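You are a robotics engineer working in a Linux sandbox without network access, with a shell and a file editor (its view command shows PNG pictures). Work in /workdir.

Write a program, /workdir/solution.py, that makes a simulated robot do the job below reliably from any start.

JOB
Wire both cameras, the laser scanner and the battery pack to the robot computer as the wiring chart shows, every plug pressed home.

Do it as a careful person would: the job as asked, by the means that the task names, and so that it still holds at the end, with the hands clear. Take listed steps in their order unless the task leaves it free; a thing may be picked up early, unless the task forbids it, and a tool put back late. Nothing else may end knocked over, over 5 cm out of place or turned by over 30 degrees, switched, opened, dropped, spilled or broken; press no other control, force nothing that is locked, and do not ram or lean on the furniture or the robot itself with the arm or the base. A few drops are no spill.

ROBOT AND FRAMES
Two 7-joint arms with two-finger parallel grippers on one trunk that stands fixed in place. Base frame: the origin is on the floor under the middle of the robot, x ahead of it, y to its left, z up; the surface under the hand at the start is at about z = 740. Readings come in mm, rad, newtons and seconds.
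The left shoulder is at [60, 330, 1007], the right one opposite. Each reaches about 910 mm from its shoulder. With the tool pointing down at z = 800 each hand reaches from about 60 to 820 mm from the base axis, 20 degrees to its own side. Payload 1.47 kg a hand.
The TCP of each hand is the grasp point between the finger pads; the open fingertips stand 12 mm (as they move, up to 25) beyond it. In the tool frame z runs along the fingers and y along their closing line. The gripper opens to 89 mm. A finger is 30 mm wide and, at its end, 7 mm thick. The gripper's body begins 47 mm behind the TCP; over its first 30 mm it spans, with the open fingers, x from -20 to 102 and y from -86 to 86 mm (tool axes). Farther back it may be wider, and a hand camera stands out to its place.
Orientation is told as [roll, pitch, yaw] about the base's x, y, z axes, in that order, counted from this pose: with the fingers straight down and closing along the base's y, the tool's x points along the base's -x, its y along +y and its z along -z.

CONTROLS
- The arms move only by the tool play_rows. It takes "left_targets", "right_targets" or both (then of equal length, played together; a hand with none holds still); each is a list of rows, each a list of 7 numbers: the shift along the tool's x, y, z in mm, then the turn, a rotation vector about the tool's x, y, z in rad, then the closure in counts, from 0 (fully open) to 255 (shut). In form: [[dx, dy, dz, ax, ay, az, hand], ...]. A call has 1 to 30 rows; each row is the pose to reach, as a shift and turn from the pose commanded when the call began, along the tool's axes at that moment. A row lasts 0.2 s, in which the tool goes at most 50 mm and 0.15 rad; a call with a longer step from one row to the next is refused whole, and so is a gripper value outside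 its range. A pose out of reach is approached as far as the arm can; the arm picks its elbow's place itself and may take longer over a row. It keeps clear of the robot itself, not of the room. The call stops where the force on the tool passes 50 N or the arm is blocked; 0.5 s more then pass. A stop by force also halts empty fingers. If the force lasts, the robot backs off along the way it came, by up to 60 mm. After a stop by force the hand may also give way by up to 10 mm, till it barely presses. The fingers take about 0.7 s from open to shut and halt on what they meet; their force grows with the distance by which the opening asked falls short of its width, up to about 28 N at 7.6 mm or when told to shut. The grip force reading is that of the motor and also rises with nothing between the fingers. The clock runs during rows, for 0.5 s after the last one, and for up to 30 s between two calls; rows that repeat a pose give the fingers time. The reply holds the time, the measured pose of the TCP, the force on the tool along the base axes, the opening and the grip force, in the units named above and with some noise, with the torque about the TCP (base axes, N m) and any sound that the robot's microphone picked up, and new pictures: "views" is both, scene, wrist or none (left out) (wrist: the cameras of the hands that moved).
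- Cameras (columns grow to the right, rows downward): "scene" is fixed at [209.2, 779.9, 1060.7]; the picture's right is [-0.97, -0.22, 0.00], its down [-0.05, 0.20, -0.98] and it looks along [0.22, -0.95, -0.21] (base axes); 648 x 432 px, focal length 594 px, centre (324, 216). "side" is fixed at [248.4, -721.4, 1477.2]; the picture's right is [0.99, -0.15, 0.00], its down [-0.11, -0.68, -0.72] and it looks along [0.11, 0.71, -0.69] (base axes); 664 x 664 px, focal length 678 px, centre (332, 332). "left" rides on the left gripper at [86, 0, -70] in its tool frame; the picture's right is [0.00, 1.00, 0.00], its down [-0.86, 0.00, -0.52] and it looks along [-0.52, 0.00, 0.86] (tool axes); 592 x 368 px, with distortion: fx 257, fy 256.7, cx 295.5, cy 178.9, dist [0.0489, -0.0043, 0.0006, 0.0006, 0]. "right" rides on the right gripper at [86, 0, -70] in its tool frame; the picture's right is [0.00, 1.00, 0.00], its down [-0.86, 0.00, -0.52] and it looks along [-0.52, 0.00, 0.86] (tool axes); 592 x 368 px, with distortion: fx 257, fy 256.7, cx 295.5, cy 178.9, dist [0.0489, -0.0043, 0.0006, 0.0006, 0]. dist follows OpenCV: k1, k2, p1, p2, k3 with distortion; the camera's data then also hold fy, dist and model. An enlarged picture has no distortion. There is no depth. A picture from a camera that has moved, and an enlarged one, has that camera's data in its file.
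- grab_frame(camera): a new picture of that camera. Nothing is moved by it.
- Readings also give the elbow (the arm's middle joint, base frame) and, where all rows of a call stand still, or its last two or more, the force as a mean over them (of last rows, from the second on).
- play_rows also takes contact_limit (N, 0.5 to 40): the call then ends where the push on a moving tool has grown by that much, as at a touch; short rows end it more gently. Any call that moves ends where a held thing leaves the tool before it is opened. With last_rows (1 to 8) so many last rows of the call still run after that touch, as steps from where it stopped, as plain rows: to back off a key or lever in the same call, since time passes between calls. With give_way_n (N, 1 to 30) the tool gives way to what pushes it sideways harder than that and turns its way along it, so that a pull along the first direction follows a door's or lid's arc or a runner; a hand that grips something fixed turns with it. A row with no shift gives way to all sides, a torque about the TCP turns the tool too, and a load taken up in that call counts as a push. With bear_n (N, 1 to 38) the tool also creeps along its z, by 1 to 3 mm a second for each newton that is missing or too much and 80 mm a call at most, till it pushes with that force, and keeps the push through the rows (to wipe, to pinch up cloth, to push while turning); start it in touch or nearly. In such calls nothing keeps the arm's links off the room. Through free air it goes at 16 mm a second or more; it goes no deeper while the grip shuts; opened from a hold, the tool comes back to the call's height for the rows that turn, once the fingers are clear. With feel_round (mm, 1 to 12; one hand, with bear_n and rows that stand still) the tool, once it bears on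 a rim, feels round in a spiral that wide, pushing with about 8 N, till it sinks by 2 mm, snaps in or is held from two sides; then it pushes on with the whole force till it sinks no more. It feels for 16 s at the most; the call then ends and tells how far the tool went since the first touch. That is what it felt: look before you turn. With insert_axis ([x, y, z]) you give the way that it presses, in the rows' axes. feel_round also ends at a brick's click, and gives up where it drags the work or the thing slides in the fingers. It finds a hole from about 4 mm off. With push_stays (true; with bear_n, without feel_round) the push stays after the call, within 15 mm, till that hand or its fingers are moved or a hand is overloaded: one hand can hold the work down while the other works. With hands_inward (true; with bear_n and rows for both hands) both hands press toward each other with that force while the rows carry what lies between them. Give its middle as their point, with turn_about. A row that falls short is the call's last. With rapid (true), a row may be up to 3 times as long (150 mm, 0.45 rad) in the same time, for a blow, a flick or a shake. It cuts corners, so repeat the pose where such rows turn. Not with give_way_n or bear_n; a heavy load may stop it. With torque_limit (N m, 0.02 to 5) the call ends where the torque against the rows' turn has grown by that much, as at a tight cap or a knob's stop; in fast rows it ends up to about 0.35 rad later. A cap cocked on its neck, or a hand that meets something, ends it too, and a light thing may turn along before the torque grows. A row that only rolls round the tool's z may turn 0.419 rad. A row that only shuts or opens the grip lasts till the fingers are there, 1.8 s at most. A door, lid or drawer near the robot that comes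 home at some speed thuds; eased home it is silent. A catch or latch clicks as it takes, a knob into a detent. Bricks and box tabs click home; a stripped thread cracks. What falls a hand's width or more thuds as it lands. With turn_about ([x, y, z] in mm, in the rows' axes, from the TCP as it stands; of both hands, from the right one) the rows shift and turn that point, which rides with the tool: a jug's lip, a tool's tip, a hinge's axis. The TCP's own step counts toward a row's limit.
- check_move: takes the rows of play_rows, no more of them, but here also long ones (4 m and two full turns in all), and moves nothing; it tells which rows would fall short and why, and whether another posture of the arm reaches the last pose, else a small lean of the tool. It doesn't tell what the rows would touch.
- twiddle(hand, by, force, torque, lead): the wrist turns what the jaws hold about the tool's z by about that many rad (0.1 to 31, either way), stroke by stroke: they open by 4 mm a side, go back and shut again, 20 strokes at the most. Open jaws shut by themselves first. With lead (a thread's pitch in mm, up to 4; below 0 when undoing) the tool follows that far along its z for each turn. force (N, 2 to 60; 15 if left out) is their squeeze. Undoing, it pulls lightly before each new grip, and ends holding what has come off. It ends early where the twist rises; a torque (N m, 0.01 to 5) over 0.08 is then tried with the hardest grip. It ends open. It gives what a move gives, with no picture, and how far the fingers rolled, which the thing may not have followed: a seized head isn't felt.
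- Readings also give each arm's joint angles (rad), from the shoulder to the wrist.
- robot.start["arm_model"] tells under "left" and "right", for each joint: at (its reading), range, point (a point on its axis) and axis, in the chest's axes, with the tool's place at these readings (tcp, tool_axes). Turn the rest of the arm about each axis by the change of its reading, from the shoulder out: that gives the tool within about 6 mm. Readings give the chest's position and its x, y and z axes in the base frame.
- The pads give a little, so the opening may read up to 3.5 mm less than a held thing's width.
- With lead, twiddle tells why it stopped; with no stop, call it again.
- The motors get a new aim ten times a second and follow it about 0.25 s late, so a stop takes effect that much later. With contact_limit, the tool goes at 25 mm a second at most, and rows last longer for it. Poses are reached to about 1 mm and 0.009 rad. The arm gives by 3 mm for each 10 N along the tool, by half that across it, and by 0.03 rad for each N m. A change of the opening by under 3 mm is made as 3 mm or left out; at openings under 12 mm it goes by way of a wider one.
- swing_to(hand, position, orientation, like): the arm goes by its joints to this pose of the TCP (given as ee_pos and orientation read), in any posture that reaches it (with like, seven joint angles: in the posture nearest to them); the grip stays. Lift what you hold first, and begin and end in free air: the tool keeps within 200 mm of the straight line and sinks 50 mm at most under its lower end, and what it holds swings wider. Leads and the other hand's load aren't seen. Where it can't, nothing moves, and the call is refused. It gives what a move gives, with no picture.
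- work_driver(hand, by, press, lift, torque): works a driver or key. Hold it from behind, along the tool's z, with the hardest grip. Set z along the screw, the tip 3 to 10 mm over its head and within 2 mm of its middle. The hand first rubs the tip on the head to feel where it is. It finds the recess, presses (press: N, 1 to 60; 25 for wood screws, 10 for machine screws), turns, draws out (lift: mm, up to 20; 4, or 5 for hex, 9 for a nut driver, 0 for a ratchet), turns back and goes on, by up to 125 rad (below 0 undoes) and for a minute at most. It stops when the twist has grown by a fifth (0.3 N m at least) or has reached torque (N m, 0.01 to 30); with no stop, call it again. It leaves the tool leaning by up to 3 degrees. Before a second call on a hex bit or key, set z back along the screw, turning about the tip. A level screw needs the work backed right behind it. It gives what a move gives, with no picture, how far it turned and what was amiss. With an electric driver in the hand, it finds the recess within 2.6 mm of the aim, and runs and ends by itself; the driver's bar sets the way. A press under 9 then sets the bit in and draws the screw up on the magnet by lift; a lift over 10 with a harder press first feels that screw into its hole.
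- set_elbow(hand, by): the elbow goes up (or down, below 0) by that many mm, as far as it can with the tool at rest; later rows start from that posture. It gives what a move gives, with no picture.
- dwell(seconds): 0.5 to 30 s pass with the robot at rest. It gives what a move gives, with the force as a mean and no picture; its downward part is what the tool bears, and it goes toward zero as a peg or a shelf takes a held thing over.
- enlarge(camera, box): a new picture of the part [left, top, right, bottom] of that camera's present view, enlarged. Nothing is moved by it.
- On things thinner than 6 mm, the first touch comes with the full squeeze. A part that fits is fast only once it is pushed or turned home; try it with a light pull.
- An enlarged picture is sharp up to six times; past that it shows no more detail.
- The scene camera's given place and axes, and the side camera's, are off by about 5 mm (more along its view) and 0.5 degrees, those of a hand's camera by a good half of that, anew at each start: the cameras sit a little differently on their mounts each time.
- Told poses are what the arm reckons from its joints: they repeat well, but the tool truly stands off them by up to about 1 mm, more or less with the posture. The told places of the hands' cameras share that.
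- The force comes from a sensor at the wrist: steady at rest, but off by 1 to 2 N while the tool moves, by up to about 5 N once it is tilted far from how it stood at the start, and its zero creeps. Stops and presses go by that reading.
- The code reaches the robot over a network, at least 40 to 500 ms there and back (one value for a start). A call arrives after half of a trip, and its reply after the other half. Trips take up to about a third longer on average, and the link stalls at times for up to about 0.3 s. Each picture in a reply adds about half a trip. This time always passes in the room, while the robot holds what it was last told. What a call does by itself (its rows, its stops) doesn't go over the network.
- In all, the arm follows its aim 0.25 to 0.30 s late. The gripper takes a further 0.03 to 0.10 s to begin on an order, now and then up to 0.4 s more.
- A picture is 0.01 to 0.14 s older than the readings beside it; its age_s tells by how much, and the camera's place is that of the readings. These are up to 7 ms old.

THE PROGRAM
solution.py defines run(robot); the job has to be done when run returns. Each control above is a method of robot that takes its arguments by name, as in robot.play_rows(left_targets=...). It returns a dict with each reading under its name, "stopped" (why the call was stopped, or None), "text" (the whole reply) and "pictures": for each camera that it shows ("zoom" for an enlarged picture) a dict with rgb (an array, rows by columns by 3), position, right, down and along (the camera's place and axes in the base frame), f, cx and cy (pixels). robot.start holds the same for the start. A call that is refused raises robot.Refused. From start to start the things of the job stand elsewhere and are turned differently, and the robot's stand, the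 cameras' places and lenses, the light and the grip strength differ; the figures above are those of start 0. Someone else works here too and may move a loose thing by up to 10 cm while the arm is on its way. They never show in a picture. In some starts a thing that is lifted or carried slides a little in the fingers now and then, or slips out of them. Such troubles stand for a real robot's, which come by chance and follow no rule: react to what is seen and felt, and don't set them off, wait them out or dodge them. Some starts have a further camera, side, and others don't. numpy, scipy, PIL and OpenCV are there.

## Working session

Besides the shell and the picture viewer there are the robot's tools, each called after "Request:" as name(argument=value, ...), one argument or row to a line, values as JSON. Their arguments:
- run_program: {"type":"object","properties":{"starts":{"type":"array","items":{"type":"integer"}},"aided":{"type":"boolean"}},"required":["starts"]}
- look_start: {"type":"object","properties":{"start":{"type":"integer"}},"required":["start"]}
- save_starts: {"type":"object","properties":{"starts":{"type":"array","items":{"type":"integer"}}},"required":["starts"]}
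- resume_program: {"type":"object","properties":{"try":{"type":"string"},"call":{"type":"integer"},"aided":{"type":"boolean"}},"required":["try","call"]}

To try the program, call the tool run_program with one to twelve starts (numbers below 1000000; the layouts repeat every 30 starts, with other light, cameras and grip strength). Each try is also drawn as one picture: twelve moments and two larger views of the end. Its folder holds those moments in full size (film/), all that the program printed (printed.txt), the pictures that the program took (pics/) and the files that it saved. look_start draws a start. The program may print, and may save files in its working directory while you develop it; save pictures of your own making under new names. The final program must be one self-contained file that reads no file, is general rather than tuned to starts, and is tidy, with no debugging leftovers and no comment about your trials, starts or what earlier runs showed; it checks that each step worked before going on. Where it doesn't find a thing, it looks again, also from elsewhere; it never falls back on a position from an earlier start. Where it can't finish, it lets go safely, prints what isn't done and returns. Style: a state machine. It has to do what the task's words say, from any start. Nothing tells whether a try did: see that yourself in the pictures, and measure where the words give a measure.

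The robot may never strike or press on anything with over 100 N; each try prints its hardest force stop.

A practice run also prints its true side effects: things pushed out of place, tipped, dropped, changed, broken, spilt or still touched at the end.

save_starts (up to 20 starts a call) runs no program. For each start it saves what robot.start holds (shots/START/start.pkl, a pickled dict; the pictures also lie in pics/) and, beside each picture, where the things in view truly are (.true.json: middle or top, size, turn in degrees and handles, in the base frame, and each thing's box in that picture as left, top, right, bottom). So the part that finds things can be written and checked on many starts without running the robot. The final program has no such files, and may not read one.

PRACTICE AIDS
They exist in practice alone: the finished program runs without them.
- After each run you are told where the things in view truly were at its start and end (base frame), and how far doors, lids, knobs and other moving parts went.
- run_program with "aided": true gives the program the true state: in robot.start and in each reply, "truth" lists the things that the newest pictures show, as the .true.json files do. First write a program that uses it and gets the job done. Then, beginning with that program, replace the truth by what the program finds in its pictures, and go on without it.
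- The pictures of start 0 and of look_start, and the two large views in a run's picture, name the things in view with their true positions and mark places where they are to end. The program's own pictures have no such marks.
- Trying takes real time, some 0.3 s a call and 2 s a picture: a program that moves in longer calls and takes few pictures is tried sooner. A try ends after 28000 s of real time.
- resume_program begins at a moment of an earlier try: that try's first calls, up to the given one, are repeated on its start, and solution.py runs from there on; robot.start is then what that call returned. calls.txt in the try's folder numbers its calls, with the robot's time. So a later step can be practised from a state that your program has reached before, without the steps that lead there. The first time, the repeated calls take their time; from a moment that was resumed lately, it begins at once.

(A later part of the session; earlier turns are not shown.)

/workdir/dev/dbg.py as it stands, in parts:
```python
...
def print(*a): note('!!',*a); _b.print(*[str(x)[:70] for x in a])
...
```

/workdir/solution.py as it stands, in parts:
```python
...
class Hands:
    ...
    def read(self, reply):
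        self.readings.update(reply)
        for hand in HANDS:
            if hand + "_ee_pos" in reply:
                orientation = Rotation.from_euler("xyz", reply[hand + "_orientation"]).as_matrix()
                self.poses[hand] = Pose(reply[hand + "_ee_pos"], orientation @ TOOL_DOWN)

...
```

Request:
run_program(
  starts=[237,238,239,240,241,242,243,245,246,261,263,265],
)

```text
start 237: the program ran to its end; ended at 1078 s after 836 calls; force stops 0; side effects: none; picture: runs/050_start237/film.png
truly, at the start (base frame, mm): green lead middle [496.0, 98.0, 743.0]; green plug middle [508.0, 265.0, 746.0], turned 1.0 degrees; green plug middle [459.0, -64.0, 746.0], turned -17.0 degrees; red lead middle [552.0, 133.0, 743.0]; red plug middle [559.0, 279.0, 746.0], turned -3.0 degrees; red plug middle [544.0, -12.0, 746.0], turned -3.0 degrees; orange lead middle [455.0, 48.0, 743.0]; orange plug middle [405.0, 227.0, 745.0], turned 16.0 degrees; orange plug middle [507.0, -130.0, 745.0], turned 17.0 degrees; purple lead middle [394.0, 141.0, 743.0]; purple plug middle [379.0, 346.0, 745.0], turned 4.0 degrees; purple plug middle [410.0, -64.0, 745.0], turned 4.0 degrees; drive unit middle [437.0, -232.0, 771.0], turned -90.0 degrees; battery middle [545.0, -230.0, 751.0], turned -86.0 degrees; drive unit middle [437.0, -318.0, 771.0], turned -90.0 degrees; motor board middle [545.0, -310.0, 751.0], turned -93.0 degrees
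truly, at the end (base frame, mm): green lead middle [607.0, 179.0, 810.0]; green plug middle [625.0, 105.0, 801.0], turned -90.0 degrees; green plug middle [611.0, 250.0, 791.0], turned -90.0 degrees; red lead middle [624.0, 19.0, 876.0]; red plug middle [615.0, -6.0, 796.0], turned 99.0 degrees; red plug middle [625.0, 68.0, 802.0], turned -91.0 degrees; orange lead middle [645.0, 250.0, 883.0]; orange plug middle [639.0, 327.0, 803.0], turned 88.0 degrees; orange plug middle [625.0, 140.0, 803.0], turned -91.0 degrees; purple lead middle [637.0, 37.0, 887.0]; purple plug middle [625.0, 176.0, 803.0], turned 88.0 degrees; purple plug middle [639.0, -83.0, 803.0], turned -91.0 degrees; drive unit middle [437.0, -232.0, 771.0], turned -90.0 degrees; battery middle [545.0, -230.0, 751.0], turned -86.0 degrees; drive unit middle [437.0, -318.0, 771.0], turned -90.0 degrees; motor board middle [545.0, -310.0, 751.0], turned -93.0 degrees
approach: there is no room to take the green plug from here
carry: the left arm's swing was cut short (stopped (left hand): the held thing left the tool; the commanded pose is now the measured one)
lay_down: the left arm's swing was cut short (None)
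inspect: the plug in NET is not home
inspect: the plug in LASER is not home
align: the green plug is not seen in the hand
All eight plugs are home.

start 238: the program ran to its end; ended at 622 s after 426 calls; force stops 0; side effects: none; picture: runs/050_start238/film.png
truly, at the start (base frame, mm): green lead middle [364.0, 52.0, 744.0]; green plug middle [380.0, 219.0, 746.0], turned -5.0 degrees; green plug middle [327.0, -109.0, 746.0], turned -21.0 degrees; red lead middle [442.0, 108.0, 743.0]; red plug middle [451.0, 254.0, 746.0], turned -4.0 degrees; red plug middle [431.0, -37.0, 746.0], turned -4.0 degrees; orange lead middle [344.0, -6.0, 743.0]; orange plug middle [311.0, 176.0, 745.0], turned 9.0 degrees; orange plug middle [374.0, -189.0, 745.0], turned 5.0 degrees; purple lead middle [280.0, 52.0, 743.0]; purple plug middle [267.0, 258.0, 745.0], turned 4.0 degrees; purple plug middle [293.0, -153.0, 745.0], turned 4.0 degrees; battery middle [445.0, -280.0, 751.0], turned -86.0 degrees; drive unit middle [338.0, -282.0, 771.0], turned -90.0 degrees; wiring chart middle [751.0, -67.0, 873.0], turned -91.0 degrees; top deck middle [555.0, -320.0, 748.0], turned -88.0 degrees
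truly, at the end (base frame, mm): green lead middle [531.0, 130.0, 880.0]; green plug middle [511.0, 200.0, 791.0], turned 91.0 degrees; green plug middle [525.0, 54.0, 801.0], turned -91.0 degrees; red lead middle [521.0, -33.0, 875.0]; red plug middle [514.0, -56.0, 796.0], turned 93.0 degrees; red plug middle [525.0, 18.0, 802.0], turned -90.0 degrees; orange lead middle [535.0, 195.0, 890.0]; orange plug middle [539.0, 277.0, 802.0], turned 89.0 degrees; orange plug middle [525.0, 90.0, 803.0], turned -91.0 degrees; purple lead middle [539.0, -12.0, 887.0]; purple plug middle [525.0, 126.0, 803.0], turned 88.0 degrees; purple plug middle [539.0, -133.0, 803.0], turned -91.0 degrees; drive unit middle [338.0, -282.0, 771.0], turned -90.0 degrees; battery middle [445.0, -280.0, 751.0], turned -86.0 degrees; drive unit middle [338.0, -368.0, 771.0], turned -90.0 degrees; motor board middle [445.0, -360.0, 751.0], turned -93.0 degrees
All eight plugs are home.

start 239: the program ran to its end; ended at 613 s after 419 calls; force stops 0; side effects: none; picture: runs/050_start239/film.png
truly, at the start (base frame, mm): green lead middle [444.0, 80.0, 743.0]; green plug middle [469.0, 246.0, 746.0], turned -9.0 degrees; green plug middle [419.0, -85.0, 746.0], turned -9.0 degrees; red lead middle [471.0, -18.0, 743.0]; red plug middle [472.0, 128.0, 746.0], turned -1.0 degrees; red plug middle [469.0, -164.0, 746.0], turned -1.0 degrees; orange lead middle [376.0, -66.0, 743.0]; orange plug middle [409.0, 116.0, 745.0], turned -10.0 degrees; orange plug middle [343.0, -249.0, 745.0], turned -9.0 degrees; purple lead middle [368.0, -50.0, 744.0]; purple plug middle [324.0, 149.0, 745.0], turned 5.0 degrees; purple plug middle [424.0, -247.0, 745.0], turned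 11.0 degrees; drive unit middle [387.0, -332.0, 771.0], turned -90.0 degrees; battery middle [495.0, -330.0, 751.0], turned -86.0 degrees; drive unit middle [387.0, -418.0, 771.0], turned -90.0 degrees; motor board middle [495.0, -410.0, 751.0], turned -93.0 degrees
truly, at the end (base frame, mm): green lead middle [596.0, 83.0, 871.0]; green plug middle [561.0, 150.0, 791.0], turned 93.0 degrees; green plug middle [575.0, 4.0, 801.0], turned -91.0 degrees; red lead middle [584.0, -79.0, 877.0]; red plug middle [575.0, -32.0, 802.0], turned 90.0 degrees; red plug middle [565.0, -106.0, 796.0], turned -123.0 degrees; orange lead middle [596.0, 130.0, 890.0]; orange plug middle [589.0, 227.0, 803.0], turned 92.0 degrees; orange plug middle [576.0, 40.0, 803.0], turned -89.0 degrees; purple lead middle [618.0, -50.0, 871.0]; purple plug middle [576.0, 76.0, 803.0], turned 90.0 degrees; purple plug middle [589.0, -183.0, 803.0], turned -89.0 degrees; drive unit middle [387.0, -332.0, 771.0], turned -90.0 degrees; battery middle [495.0, -330.0, 751.0], turned -86.0 degrees; drive unit middle [387.0, -418.0, 771.0], turned -90.0 degrees; motor board middle [495.0, -410.0, 751.0], turned -93.0 degrees
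All eight plugs are home.

start 240: the program ran to its end; ended at 928 s after 776 calls; force stops 0; side effects: none; picture: runs/050_start240/film.png
truly, at the start (base frame, mm): green lead middle [336.0, 16.0, 743.0]; green plug middle [338.0, 184.0, 746.0], turned -1.0 degrees; green plug middle [334.0, -151.0, 746.0], turned -1.0 degrees; red lead middle [385.0, -99.0, 743.0]; red plug middle [379.0, 46.0, 746.0], turned 2.0 degrees; red plug middle [389.0, -245.0, 746.0], turned 2.0 degrees; orange lead middle [314.0, -126.0, 743.0]; orange plug middle [317.0, 59.0, 745.0], turned -8.0 degrees; orange plug middle [342.0, -308.0, 745.0], turned 12.0 degrees; purple lead middle [259.0, -62.0, 743.0]; purple plug middle [260.0, 143.0, 745.0], turned 0.0 degrees; purple plug middle [259.0, -267.0, 745.0], turned 0.0 degrees; wiring chart middle [751.0, 5.0, 873.0], turned -87.0 degrees; drive unit middle [288.0, -382.0, 771.0], turned -90.0 degrees; battery middle [395.0, -380.0, 751.0], turned -86.0 degrees; top deck middle [505.0, -420.0, 748.0], turned -88.0 degrees
truly, at the end (base frame, mm): green lead middle [488.0, 31.0, 877.0]; green plug middle [461.0, 100.0, 791.0], turned 90.0 degrees; green plug middle [475.0, -46.0, 801.0], turned -91.0 degrees; red lead middle [475.0, -128.0, 879.0]; red plug middle [475.0, -82.0, 802.0], turned 88.0 degrees; red plug middle [465.0, -156.0, 796.0], turned -145.0 degrees; orange lead middle [480.0, 107.0, 825.0]; orange plug middle [490.0, 177.0, 803.0], turned 90.0 degrees; orange plug middle [474.0, -10.0, 803.0], turned -89.0 degrees; purple lead middle [508.0, -108.0, 882.0]; purple plug middle [475.0, 26.0, 802.0], turned 89.0 degrees; purple plug middle [489.0, -233.0, 803.0], turned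 -90.0 degrees; drive unit middle [288.0, -382.0, 771.0], turned -90.0 degrees; battery middle [395.0, -380.0, 751.0], turned -86.0 degrees; drive unit middle [288.0, -468.0, 771.0], turned -90.0 degrees; motor board middle [395.0, -460.0, 751.0], turned -93.0 degrees
inspect: the plug in CAM B is not home
take: the fingers have too little of the orange plug
carry: the left hand ended 27 mm short (None)
All eight plugs are home.

start 241: the program ran to its end; ended at 695 s after 545 calls; force stops 0; side effects: none; picture: runs/050_start241/film.png
truly, at the start (base frame, mm): green lead middle [345.0, 72.0, 743.0]; green plug middle [341.0, 240.0, 746.0], turned 1.0 degrees; green plug middle [349.0, -95.0, 746.0], turned 1.0 degrees; red lead middle [395.0, 95.0, 743.0]; red plug middle [390.0, 241.0, 746.0], turned 1.0 degrees; red plug middle [397.0, -50.0, 746.0], turned 1.0 degrees; orange lead middle [284.0, 107.0, 743.0]; orange plug middle [295.0, 292.0, 745.0], turned -4.0 degrees; orange plug middle [272.0, -78.0, 745.0], turned -4.0 degrees; purple lead middle [236.0, 133.0, 743.0]; purple plug middle [236.0, 338.0, 745.0], turned 0.0 degrees; purple plug middle [236.0, -73.0, 745.0], turned 0.0 degrees; wiring chart middle [729.0, 137.0, 873.0], turned -98.0 degrees; battery middle [395.0, -230.0, 751.0], turned -86.0 degrees; drive unit middle [287.0, -232.0, 771.0], turned -90.0 degrees
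truly, at the end (base frame, mm): green lead middle [483.0, 179.0, 880.0]; green plug middle [461.0, 250.0, 791.0], turned 89.0 degrees; green plug middle [475.0, 104.0, 801.0], turned -90.0 degrees; red lead middle [468.0, 28.0, 878.0]; red plug middle [464.0, -6.0, 796.0], turned 90.0 degrees; red plug middle [475.0, 68.0, 802.0], turned -88.0 degrees; orange lead middle [488.0, 246.0, 889.0]; orange plug middle [490.0, 327.0, 803.0], turned 90.0 degrees; orange plug middle [475.0, 140.0, 803.0], turned -88.0 degrees; purple lead middle [488.0, 38.0, 887.0]; purple plug middle [475.0, 176.0, 803.0], turned 90.0 degrees; purple plug middle [489.0, -83.0, 802.0], turned -89.0 degrees; drive unit middle [287.0, -232.0, 771.0], turned -90.0 degrees; battery middle [395.0, -230.0, 751.0], turned -86.0 degrees; drive unit middle [287.0, -318.0, 771.0], turned -90.0 degrees; motor board middle [395.0, -310.0, 751.0], turned -93.0 degrees
All eight plugs are home.

start 242: the program ran to its end; ended at 631 s after 549 calls; force stops 0; side effects: none; picture: runs/050_start242/film.png
truly, at the start (base frame, mm): green lead middle [326.0, 33.0, 743.0]; green plug middle [304.0, 199.0, 746.0], turned 7.0 degrees; green plug middle [347.0, -133.0, 746.0], turned 7.0 degrees; red lead middle [377.0, -79.0, 743.0]; red plug middle [347.0, 64.0, 746.0], turned 12.0 degrees; red plug middle [407.0, -221.0, 746.0], turned 12.0 degrees; orange lead middle [311.0, -84.0, 743.0]; orange plug middle [268.0, 97.0, 745.0], turned 13.0 degrees; orange plug middle [354.0, -264.0, 745.0], turned 13.0 degrees; purple lead middle [242.0, 50.0, 743.0]; purple plug middle [260.0, 254.0, 745.0], turned -5.0 degrees; purple plug middle [224.0, -155.0, 745.0], turned -5.0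 degrees; battery middle [395.0, -330.0, 751.0], turned -86.0 degrees; drive unit middle [288.0, -332.0, 771.0], turned -90.0 degrees; top deck middle [505.0, -370.0, 748.0], turned -88.0 degrees; motor board middle [395.0, -410.0, 751.0], turned -93.0 degrees
truly, at the end (base frame, mm): green lead middle [478.0, 81.0, 881.0]; green plug middle [461.0, 150.0, 791.0], turned 92.0 degrees; green plug middle [475.0, 4.0, 801.0], turned -90.0 degrees; red lead middle [479.0, -59.0, 877.0]; red plug middle [475.0, -32.0, 802.0], turned 153.0 degrees; red plug middle [465.0, -106.0, 796.0], turned -118.0 degrees; orange lead middle [491.0, 126.0, 886.0]; orange plug middle [475.0, 40.0, 803.0], turned -90.0 degrees; orange plug middle [489.0, 227.0, 803.0], turned 92.0 degrees; purple lead middle [483.0, -65.0, 883.0]; purple plug middle [475.0, 76.0, 803.0], turned 91.0 degrees; purple plug middle [489.0, -183.0, 803.0], turned -89.0 degrees; drive unit middle [288.0, -332.0, 771.0], turned -90.0 degrees; battery middle [395.0, -330.0, 751.0], turned -86.0 degrees; drive unit middle [288.0, -418.0, 771.0], turned -90.0 degrees; motor board middle [395.0, -410.0, 751.0], turned -93.0 degrees
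press: the orange plug is not in the hand
inspect: the plug in CAM B is not home
All eight plugs are home.

start 243: the program ran to its end; ended at 561 s after 438 calls; force stops 0; side effects: none; picture: runs/050_start243/film.png
truly, at the start (base frame, mm): green lead middle [367.0, -39.0, 743.0]; green plug middle [366.0, 128.0, 746.0], turned -1.0 degrees; green plug middle [380.0, -206.0, 746.0], turned 6.0 degrees; red lead middle [375.0, -134.0, 743.0]; red plug middle [376.0, 12.0, 746.0], turned 0.0 degrees; red plug middle [378.0, -280.0, 746.0], turned 4.0 degrees; orange lead middle [279.0, -166.0, 743.0]; orange plug middle [275.0, 18.0, 745.0], turned -9.0 degrees; orange plug middle [302.0, -349.0, 745.0], turned 0.0 degrees; purple lead middle [293.0, -69.0, 743.0]; purple plug middle [293.0, 136.0, 745.0], turned -1.0 degrees; purple plug middle [268.0, -269.0, 745.0], turned -20.0 degrees; battery middle [395.0, -430.0, 751.0], turned -86.0 degrees; drive unit middle [288.0, -432.0, 771.0], turned -90.0 degrees; motor board middle [395.0, -510.0, 751.0], turned -93.0 degrees; top deck middle [505.0, -470.0, 748.0], turned -88.0 degrees
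truly, at the end (base frame, mm): green lead middle [482.0, -32.0, 878.0]; green plug middle [461.0, 50.0, 791.0], turned 89.0 degrees; green plug middle [475.0, -96.0, 801.0], turned -90.0 degrees; red lead middle [476.0, -177.0, 879.0]; red plug middle [475.0, -132.0, 802.0], turned 90.0 degrees; red plug middle [465.0, -206.0, 796.0], turned -122.0 degrees; orange lead middle [497.0, 30.0, 888.0]; orange plug middle [488.0, 127.0, 803.0], turned 90.0 degrees; orange plug middle [475.0, -60.0, 803.0], turned -89.0 degrees; purple lead middle [486.0, -162.0, 888.0]; purple plug middle [475.0, -24.0, 803.0], turned 91.0 degrees; purple plug middle [488.0, -283.0, 803.0], turned -90.0 degrees; drive unit middle [288.0, -432.0, 771.0], turned -90.0 degrees; battery middle [395.0, -430.0, 751.0], turned -86.0 degrees; drive unit middle [288.0, -518.0, 771.0], turned -90.0 degrees; motor board middle [395.0, -510.0, 751.0], turned -93.0 degrees
All eight plugs are home.

start 245: the program ran to its end; ended at 1044 s after 695 calls; force stops 0; side effects: none; picture: runs/050_start245/film.png
truly, at the start (base frame, mm): green lead middle [476.0, 90.0, 743.0]; green plug middle [471.0, 258.0, 746.0], turned 2.0 degrees; green plug middle [481.0, -77.0, 746.0], turned 2.0 degrees; red lead middle [511.0, 139.0, 743.0]; red plug middle [518.0, 285.0, 746.0], turned 1.0 degrees; red plug middle [507.0, -4.0, 746.0], turned 6.0 degrees; orange lead middle [500.0, -16.0, 743.0]; orange plug middle [492.0, 168.0, 746.0], turned 4.0 degrees; orange plug middle [513.0, -200.0, 745.0], turned 3.0 degrees; purple lead middle [388.0, 40.0, 743.0]; purple plug middle [385.0, 245.0, 745.0], turned 1.0 degrees; purple plug middle [391.0, -166.0, 745.0], turned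 1.0 degrees; drive unit middle [437.0, -282.0, 771.0], turned -90.0 degrees; battery middle [545.0, -280.0, 751.0], turned -86.0 degrees; drive unit middle [437.0, -368.0, 771.0], turned -90.0 degrees
truly, at the end (base frame, mm): green lead middle [631.0, 130.0, 880.0]; green plug middle [611.0, 200.0, 791.0], turned 92.0 degrees; green plug middle [625.0, 54.0, 801.0], turned -91.0 degrees; red lead middle [620.0, -29.0, 879.0]; red plug middle [625.0, 18.0, 802.0], turned 86.0 degrees; red plug middle [615.0, -56.0, 796.0], turned -170.0 degrees; orange lead middle [636.0, 194.0, 847.0]; orange plug middle [639.0, 277.0, 803.0], turned 88.0 degrees; orange plug middle [625.0, 90.0, 803.0], turned -90.0 degrees; purple lead middle [638.0, -13.0, 887.0]; purple plug middle [625.0, 126.0, 803.0], turned 91.0 degrees; purple plug middle [639.0, -133.0, 803.0], turned -89.0 degrees; drive unit middle [437.0, -282.0, 771.0], turned -90.0 degrees; battery middle [545.0, -280.0, 751.0], turned -86.0 degrees; drive unit middle [437.0, -368.0, 771.0], turned -90.0 degrees; motor board middle [545.0, -360.0, 751.0], turned -93.0 degrees
approach: the purple plug is no longer where it was
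approach: the purple plug is no longer where it was
All eight plugs are home.

start 246: the program ran to its end; ended at 697 s after 529 calls; force stops 0; side effects: none; picture: runs/050_start246/film.png
truly, at the start (base frame, mm): green lead middle [394.0, 6.0, 743.0]; green plug middle [356.0, 169.0, 746.0], turned 14.0 degrees; green plug middle [399.0, -157.0, 746.0], turned -10.0 degrees; red lead middle [402.0, 122.0, 745.0]; red plug middle [430.0, 257.0, 746.0], turned 4.0 degrees; red plug middle [313.0, 13.0, 747.0], turned -51.0 degrees; orange lead middle [339.0, 52.0, 743.0]; orange plug middle [338.0, 238.0, 745.0], turned 0.0 degrees; orange plug middle [340.0, -133.0, 745.0], turned 0.0 degrees; purple lead middle [302.0, -8.0, 743.0]; purple plug middle [299.0, 198.0, 745.0], turned 1.0 degrees; purple plug middle [309.0, -213.0, 745.0], turned 1.0 degrees; drive unit middle [338.0, -282.0, 771.0], turned -90.0 degrees; battery middle [445.0, -280.0, 751.0], turned -86.0 degrees; drive unit middle [338.0, -368.0, 771.0], turned -90.0 degrees; motor board middle [445.0, -360.0, 751.0], turned -93.0 degrees
truly, at the end (base frame, mm): green lead middle [543.0, 128.0, 874.0]; green plug middle [511.0, 200.0, 791.0], turned 92.0 degrees; green plug middle [525.0, 54.0, 801.0], turned -89.0 degrees; red lead middle [502.0, -34.0, 872.0]; red plug middle [515.0, -56.0, 796.0], turned 60.0 degrees; red plug middle [525.0, 18.0, 802.0], turned -152.0 degrees; orange lead middle [544.0, 200.0, 883.0]; orange plug middle [539.0, 277.0, 803.0], turned 88.0 degrees; orange plug middle [524.0, 90.0, 803.0], turned -90.0 degrees; purple lead middle [525.0, 4.0, 868.0]; purple plug middle [525.0, 126.0, 803.0], turned 88.0 degrees; purple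 plug middle [539.0, -133.0, 803.0], turned -90.0 degrees; drive unit middle [338.0, -282.0, 771.0], turned -90.0 degrees; battery middle [445.0, -280.0, 751.0], turned -86.0 degrees; drive unit middle [338.0, -368.0, 771.0], turned -90.0 degrees; motor board middle [445.0, -360.0, 751.0], turned -93.0 degrees
take: the green plug is not in the hand
All eight plugs are home.

start 261: the program ran to its end; ended at 698 s after 514 calls; force stops 0; side effects: none; picture: runs/050_start261/film.png
truly, at the start (base frame, mm): green lead middle [328.0, 110.0, 743.0]; green plug middle [322.0, 277.0, 746.0], turned 0.0 degrees; green plug middle [338.0, -57.0, 746.0], turned 5.0 degrees; red lead middle [399.0, 67.0, 743.0]; red plug middle [389.0, 212.0, 746.0], turned 3.0 degrees; red plug middle [407.0, -79.0, 746.0], turned 3.0 degrees; orange lead middle [316.0, 1.0, 743.0]; orange plug middle [290.0, 184.0, 745.0], turned 8.0 degrees; orange plug middle [342.0, -183.0, 745.0], turned 8.0 degrees; purple lead middle [261.0, -12.0, 743.0]; purple plug middle [228.0, 191.0, 745.0], turned 9.0 degrees; purple plug middle [294.0, -215.0, 745.0], turned 9.0 degrees; battery middle [395.0, -280.0, 751.0], turned -86.0 degrees; drive unit middle [287.0, -282.0, 771.0], turned -90.0 degrees; top deck middle [505.0, -320.0, 748.0], turned -88.0 degrees; wiring chart middle [754.0, 8.0, 873.0], turned -89.0 degrees
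truly, at the end (base frame, mm): green lead middle [482.0, 119.0, 878.0]; green plug middle [461.0, 200.0, 791.0], turned 90.0 degrees; green plug middle [475.0, 54.0, 801.0], turned -90.0 degrees; red lead middle [486.0, -27.0, 876.0]; red plug middle [475.0, 18.0, 802.0], turned 90.0 degrees; red plug middle [465.0, -56.0, 796.0], turned -119.0 degrees; orange lead middle [489.0, 193.0, 890.0]; orange plug middle [489.0, 277.0, 803.0], turned 91.0 degrees; orange plug middle [475.0, 90.0, 803.0], turned -90.0 degrees; purple lead middle [496.0, 1.0, 886.0]; purple plug middle [475.0, 126.0, 803.0], turned 88.0 degrees; purple plug middle [488.0, -133.0, 803.0], turned -90.0 degrees; drive unit middle [287.0, -282.0, 771.0], turned -90.0 degrees; battery middle [395.0, -280.0, 751.0], turned -86.0 degrees; drive unit middle [287.0, -368.0, 771.0], turned -90.0 degrees; motor board middle [395.0, -360.0, 751.0], turned -93.0 degrees
All eight plugs are home.

start 263: the program ran to its end; ended at 512 s after 430 calls; force stops 0; side effects: none; picture: runs/050_start263/film.png
truly, at the start (base frame, mm): green lead middle [461.0, -69.0, 743.0]; green plug middle [456.0, 98.0, 746.0], turned 2.0 degrees; green plug middle [467.0, -236.0, 746.0], turned 2.0 degrees; red lead middle [544.0, 92.0, 743.0]; red plug middle [533.0, 237.0, 746.0], turned 4.0 degrees; red plug middle [553.0, -53.0, 746.0], turned 4.0 degrees; orange lead middle [428.0, 28.0, 743.0]; orange plug middle [433.0, 213.0, 745.0], turned -2.0 degrees; orange plug middle [422.0, -158.0, 745.0], turned -2.0 degrees; purple lead middle [370.0, 48.0, 743.0]; purple plug middle [367.0, 254.0, 745.0], turned 1.0 degrees; purple plug middle [372.0, -157.0, 745.0], turned 1.0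 degrees; drive unit middle [438.0, -332.0, 771.0], turned -90.0 degrees; battery middle [545.0, -330.0, 751.0], turned -86.0 degrees; drive unit middle [438.0, -418.0, 771.0], turned -90.0 degrees
truly, at the end (base frame, mm): green lead middle [630.0, 69.0, 879.0]; green plug middle [611.0, 150.0, 791.0], turned 92.0 degrees; green plug middle [625.0, 4.0, 801.0], turned -91.0 degrees; red lead middle [612.0, -72.0, 878.0]; red plug middle [615.0, -106.0, 796.0], turned 120.0 degrees; red plug middle [625.0, -33.0, 803.0], turned -92.0 degrees; orange lead middle [638.0, 130.0, 892.0]; orange plug middle [639.0, 227.0, 803.0], turned 89.0 degrees; orange plug middle [625.0, 40.0, 803.0], turned -91.0 degrees; purple lead middle [636.0, -63.0, 886.0]; purple plug middle [625.0, 76.0, 803.0], turned 90.0 degrees; purple plug middle [639.0, -183.0, 803.0], turned -91.0 degrees; drive unit middle [438.0, -332.0, 771.0], turned -90.0 degrees; battery middle [545.0, -330.0, 751.0], turned -86.0 degrees; drive unit middle [438.0, -418.0, 771.0], turned -90.0 degrees; motor board middle [545.0, -410.0, 751.0], turned -93.0 degrees
align: the fingers have too little of the orange plug
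All eight plugs are home.

start 265: the program ran to its end; ended at 704 s after 434 calls; force stops 0; side effects: none; picture: runs/050_start265/film.png
truly, at the start (base frame, mm): green lead middle [332.0, 100.0, 743.0]; green plug middle [330.0, 267.0, 746.0], turned 1.0 degrees; green plug middle [335.0, -68.0, 746.0], turned 1.0 degrees; red lead middle [384.0, 54.0, 743.0]; red plug middle [394.0, 200.0, 746.0], turned -5.0 degrees; red plug middle [371.0, -91.0, 746.0], turned -5.0 degrees; orange lead middle [284.0, 60.0, 743.0]; orange plug middle [274.0, 245.0, 745.0], turned 3.0 degrees; orange plug middle [293.0, -126.0, 745.0], turned 3.0 degrees; purple lead middle [213.0, -22.0, 743.0]; purple plug middle [214.0, 183.0, 745.0], turned 0.0 degrees; purple plug middle [213.0, -228.0, 745.0], turned 0.0 degrees; battery middle [395.0, -280.0, 751.0], turned -86.0 degrees; drive unit middle [287.0, -282.0, 771.0], turned -90.0 degrees; wiring chart middle [683.0, 4.0, 873.0], turned -88.0 degrees; top deck middle [505.0, -320.0, 748.0], turned -88.0 degrees
truly, at the end (base frame, mm): green lead middle [490.0, 132.0, 876.0]; green plug middle [461.0, 200.0, 790.0], turned 91.0 degrees; green plug middle [475.0, 54.0, 801.0], turned -92.0 degrees; red lead middle [467.0, -25.0, 878.0]; red plug middle [464.0, -56.0, 797.0], turned 90.0 degrees; red plug middle [475.0, 17.0, 802.0], turned -92.0 degrees; orange lead middle [494.0, 196.0, 888.0]; orange plug middle [489.0, 277.0, 803.0], turned 91.0 degrees; orange plug middle [475.0, 90.0, 803.0], turned -91.0 degrees; purple lead middle [504.0, 1.0, 882.0]; purple plug middle [474.0, 126.0, 803.0], turned 91.0 degrees; purple plug middle [489.0, -133.0, 803.0], turned -91.0 degrees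; drive unit middle [287.0, -282.0, 771.0], turned -90.0 degrees; battery middle [395.0, -280.0, 751.0], turned -86.0 degrees; drive unit middle [287.0, -368.0, 771.0], turned -90.0 degrees; motor board middle [395.0, -360.0, 751.0], turned -93.0 degrees
truly, parts that move: light switch turns from -7 (shut) to 7 (open) degrees: 7 at the start, 7 to 7 on the way, 7 at the end
release: the right hand ended 45 mm short (None)
All eight plugs are home.
```

View /workdir/runs/050_start237/film.png

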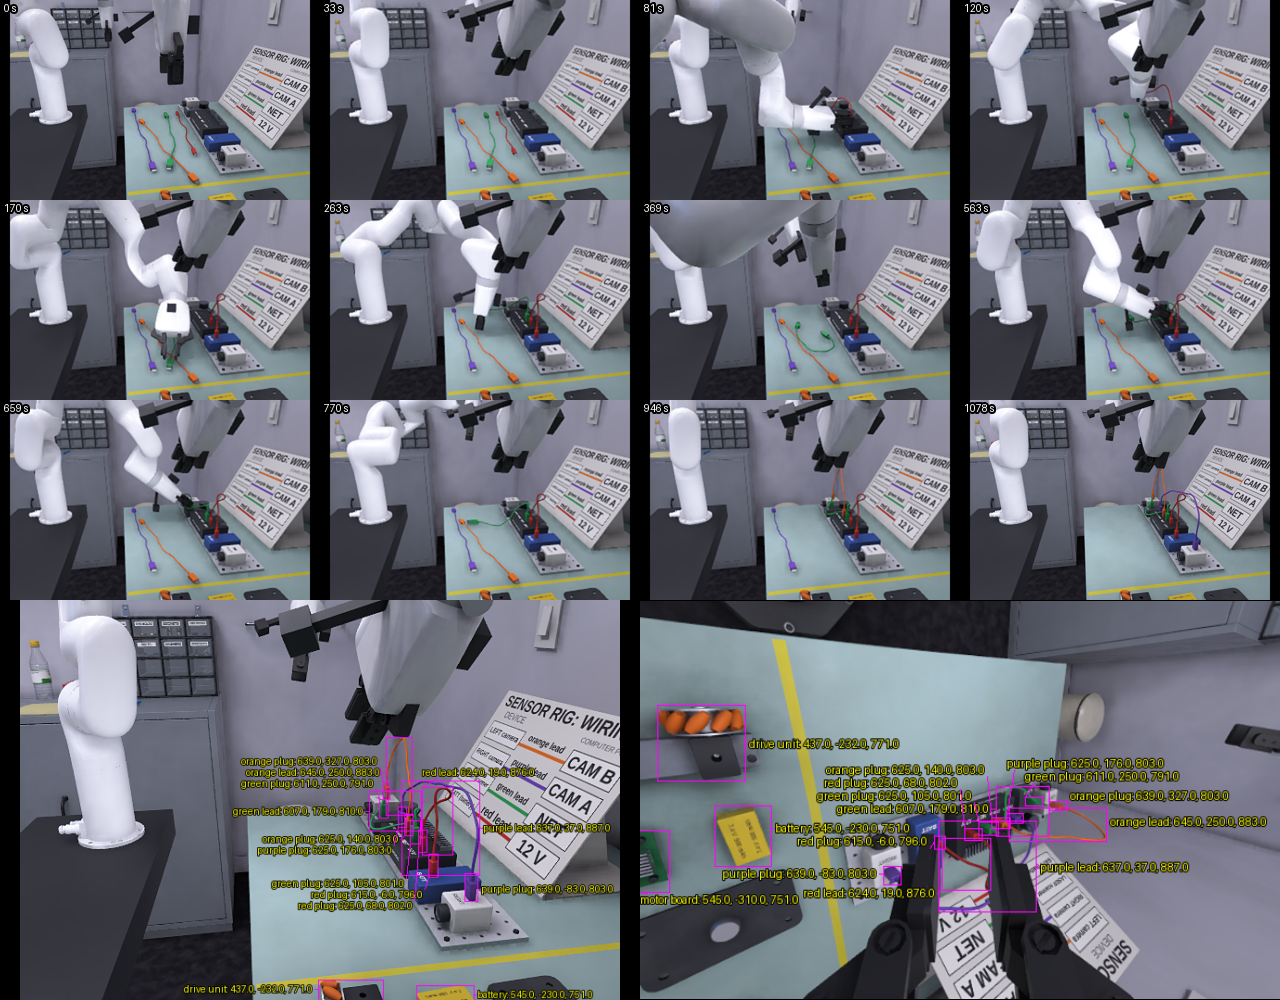

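View /workdir/runs/050_start265/film.png

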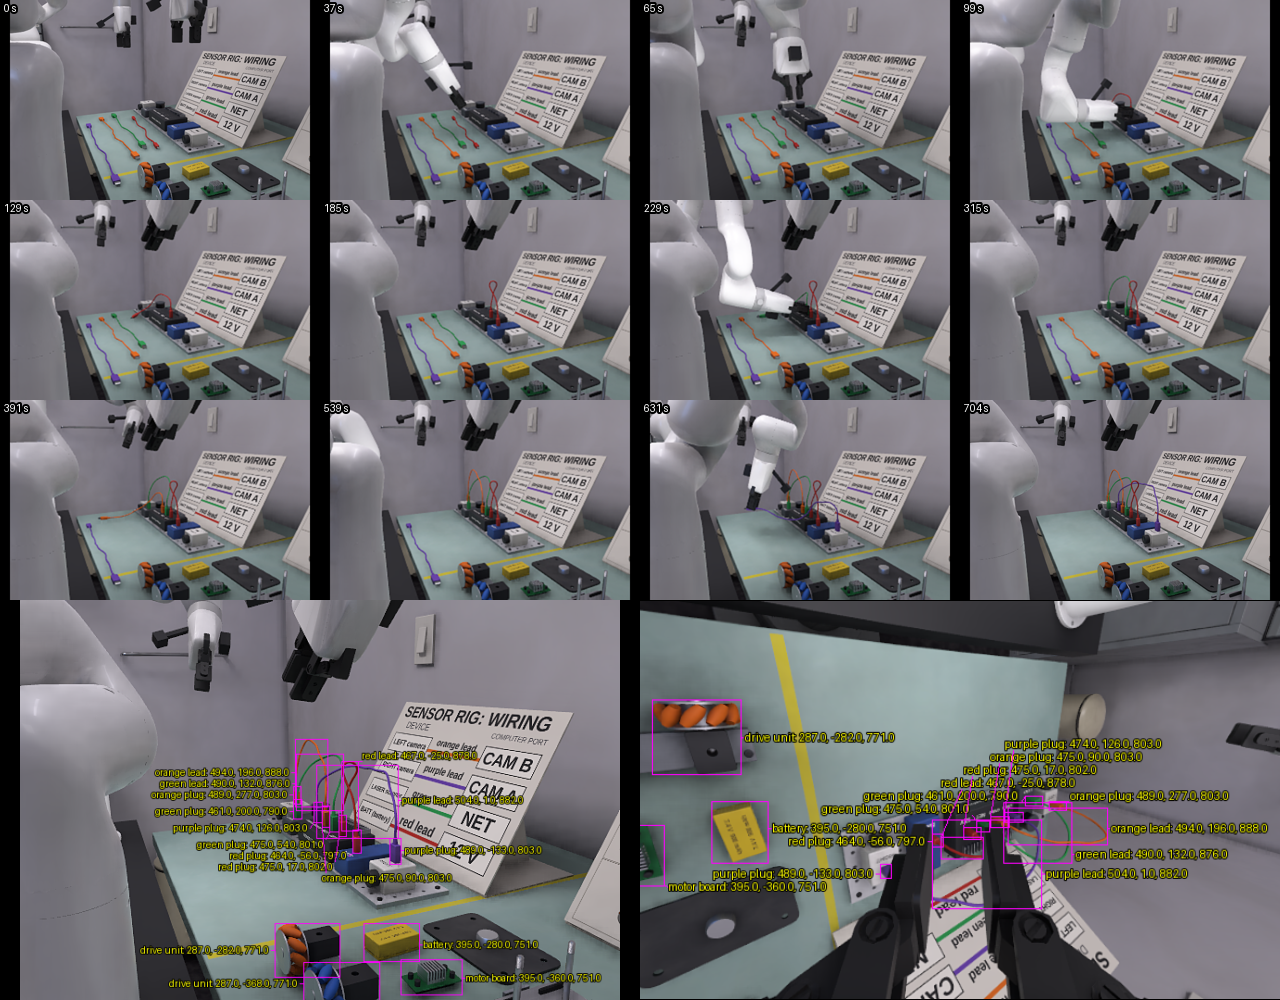

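```bash
cd /workdir && cmp solution.py runs/050_start265/solution.py && echo "same as the tested file"; python -c "import ast;ast.parse(open('solution.py').read());print('parses')"; echo "file access / aids / leftovers:"; grep -nE 'open\(|imwrite|imread|pickle|np\.(save|load)|truth|aided|debug|TODO|start [0-9]' solution.py; echo "prints:"; grep -n 'print(' solution.py; grep -nE '^(import|from) ' solution.py; wc -l solution.py
```

```text
same as the tested file
parses
file access / aids / leftovers:
prints:
1487:                print(f"{state.__name__}: {hitch}")
1496:        print("Not done: no plug is home in " + ", ".join(missing) if missing else "All eight plugs are home.")
1861:            print(f"inspect: the plug in {name} is not home")
7:import functools
8:import itertools
9:import re
10:from collections import Counter
11:from dataclasses import dataclass, replace
13:import cv2
14:import numpy as np
15:from scipy.optimize import least_squares
16:from scipy.spatial.transform import Rotation
2105 solution.py
```

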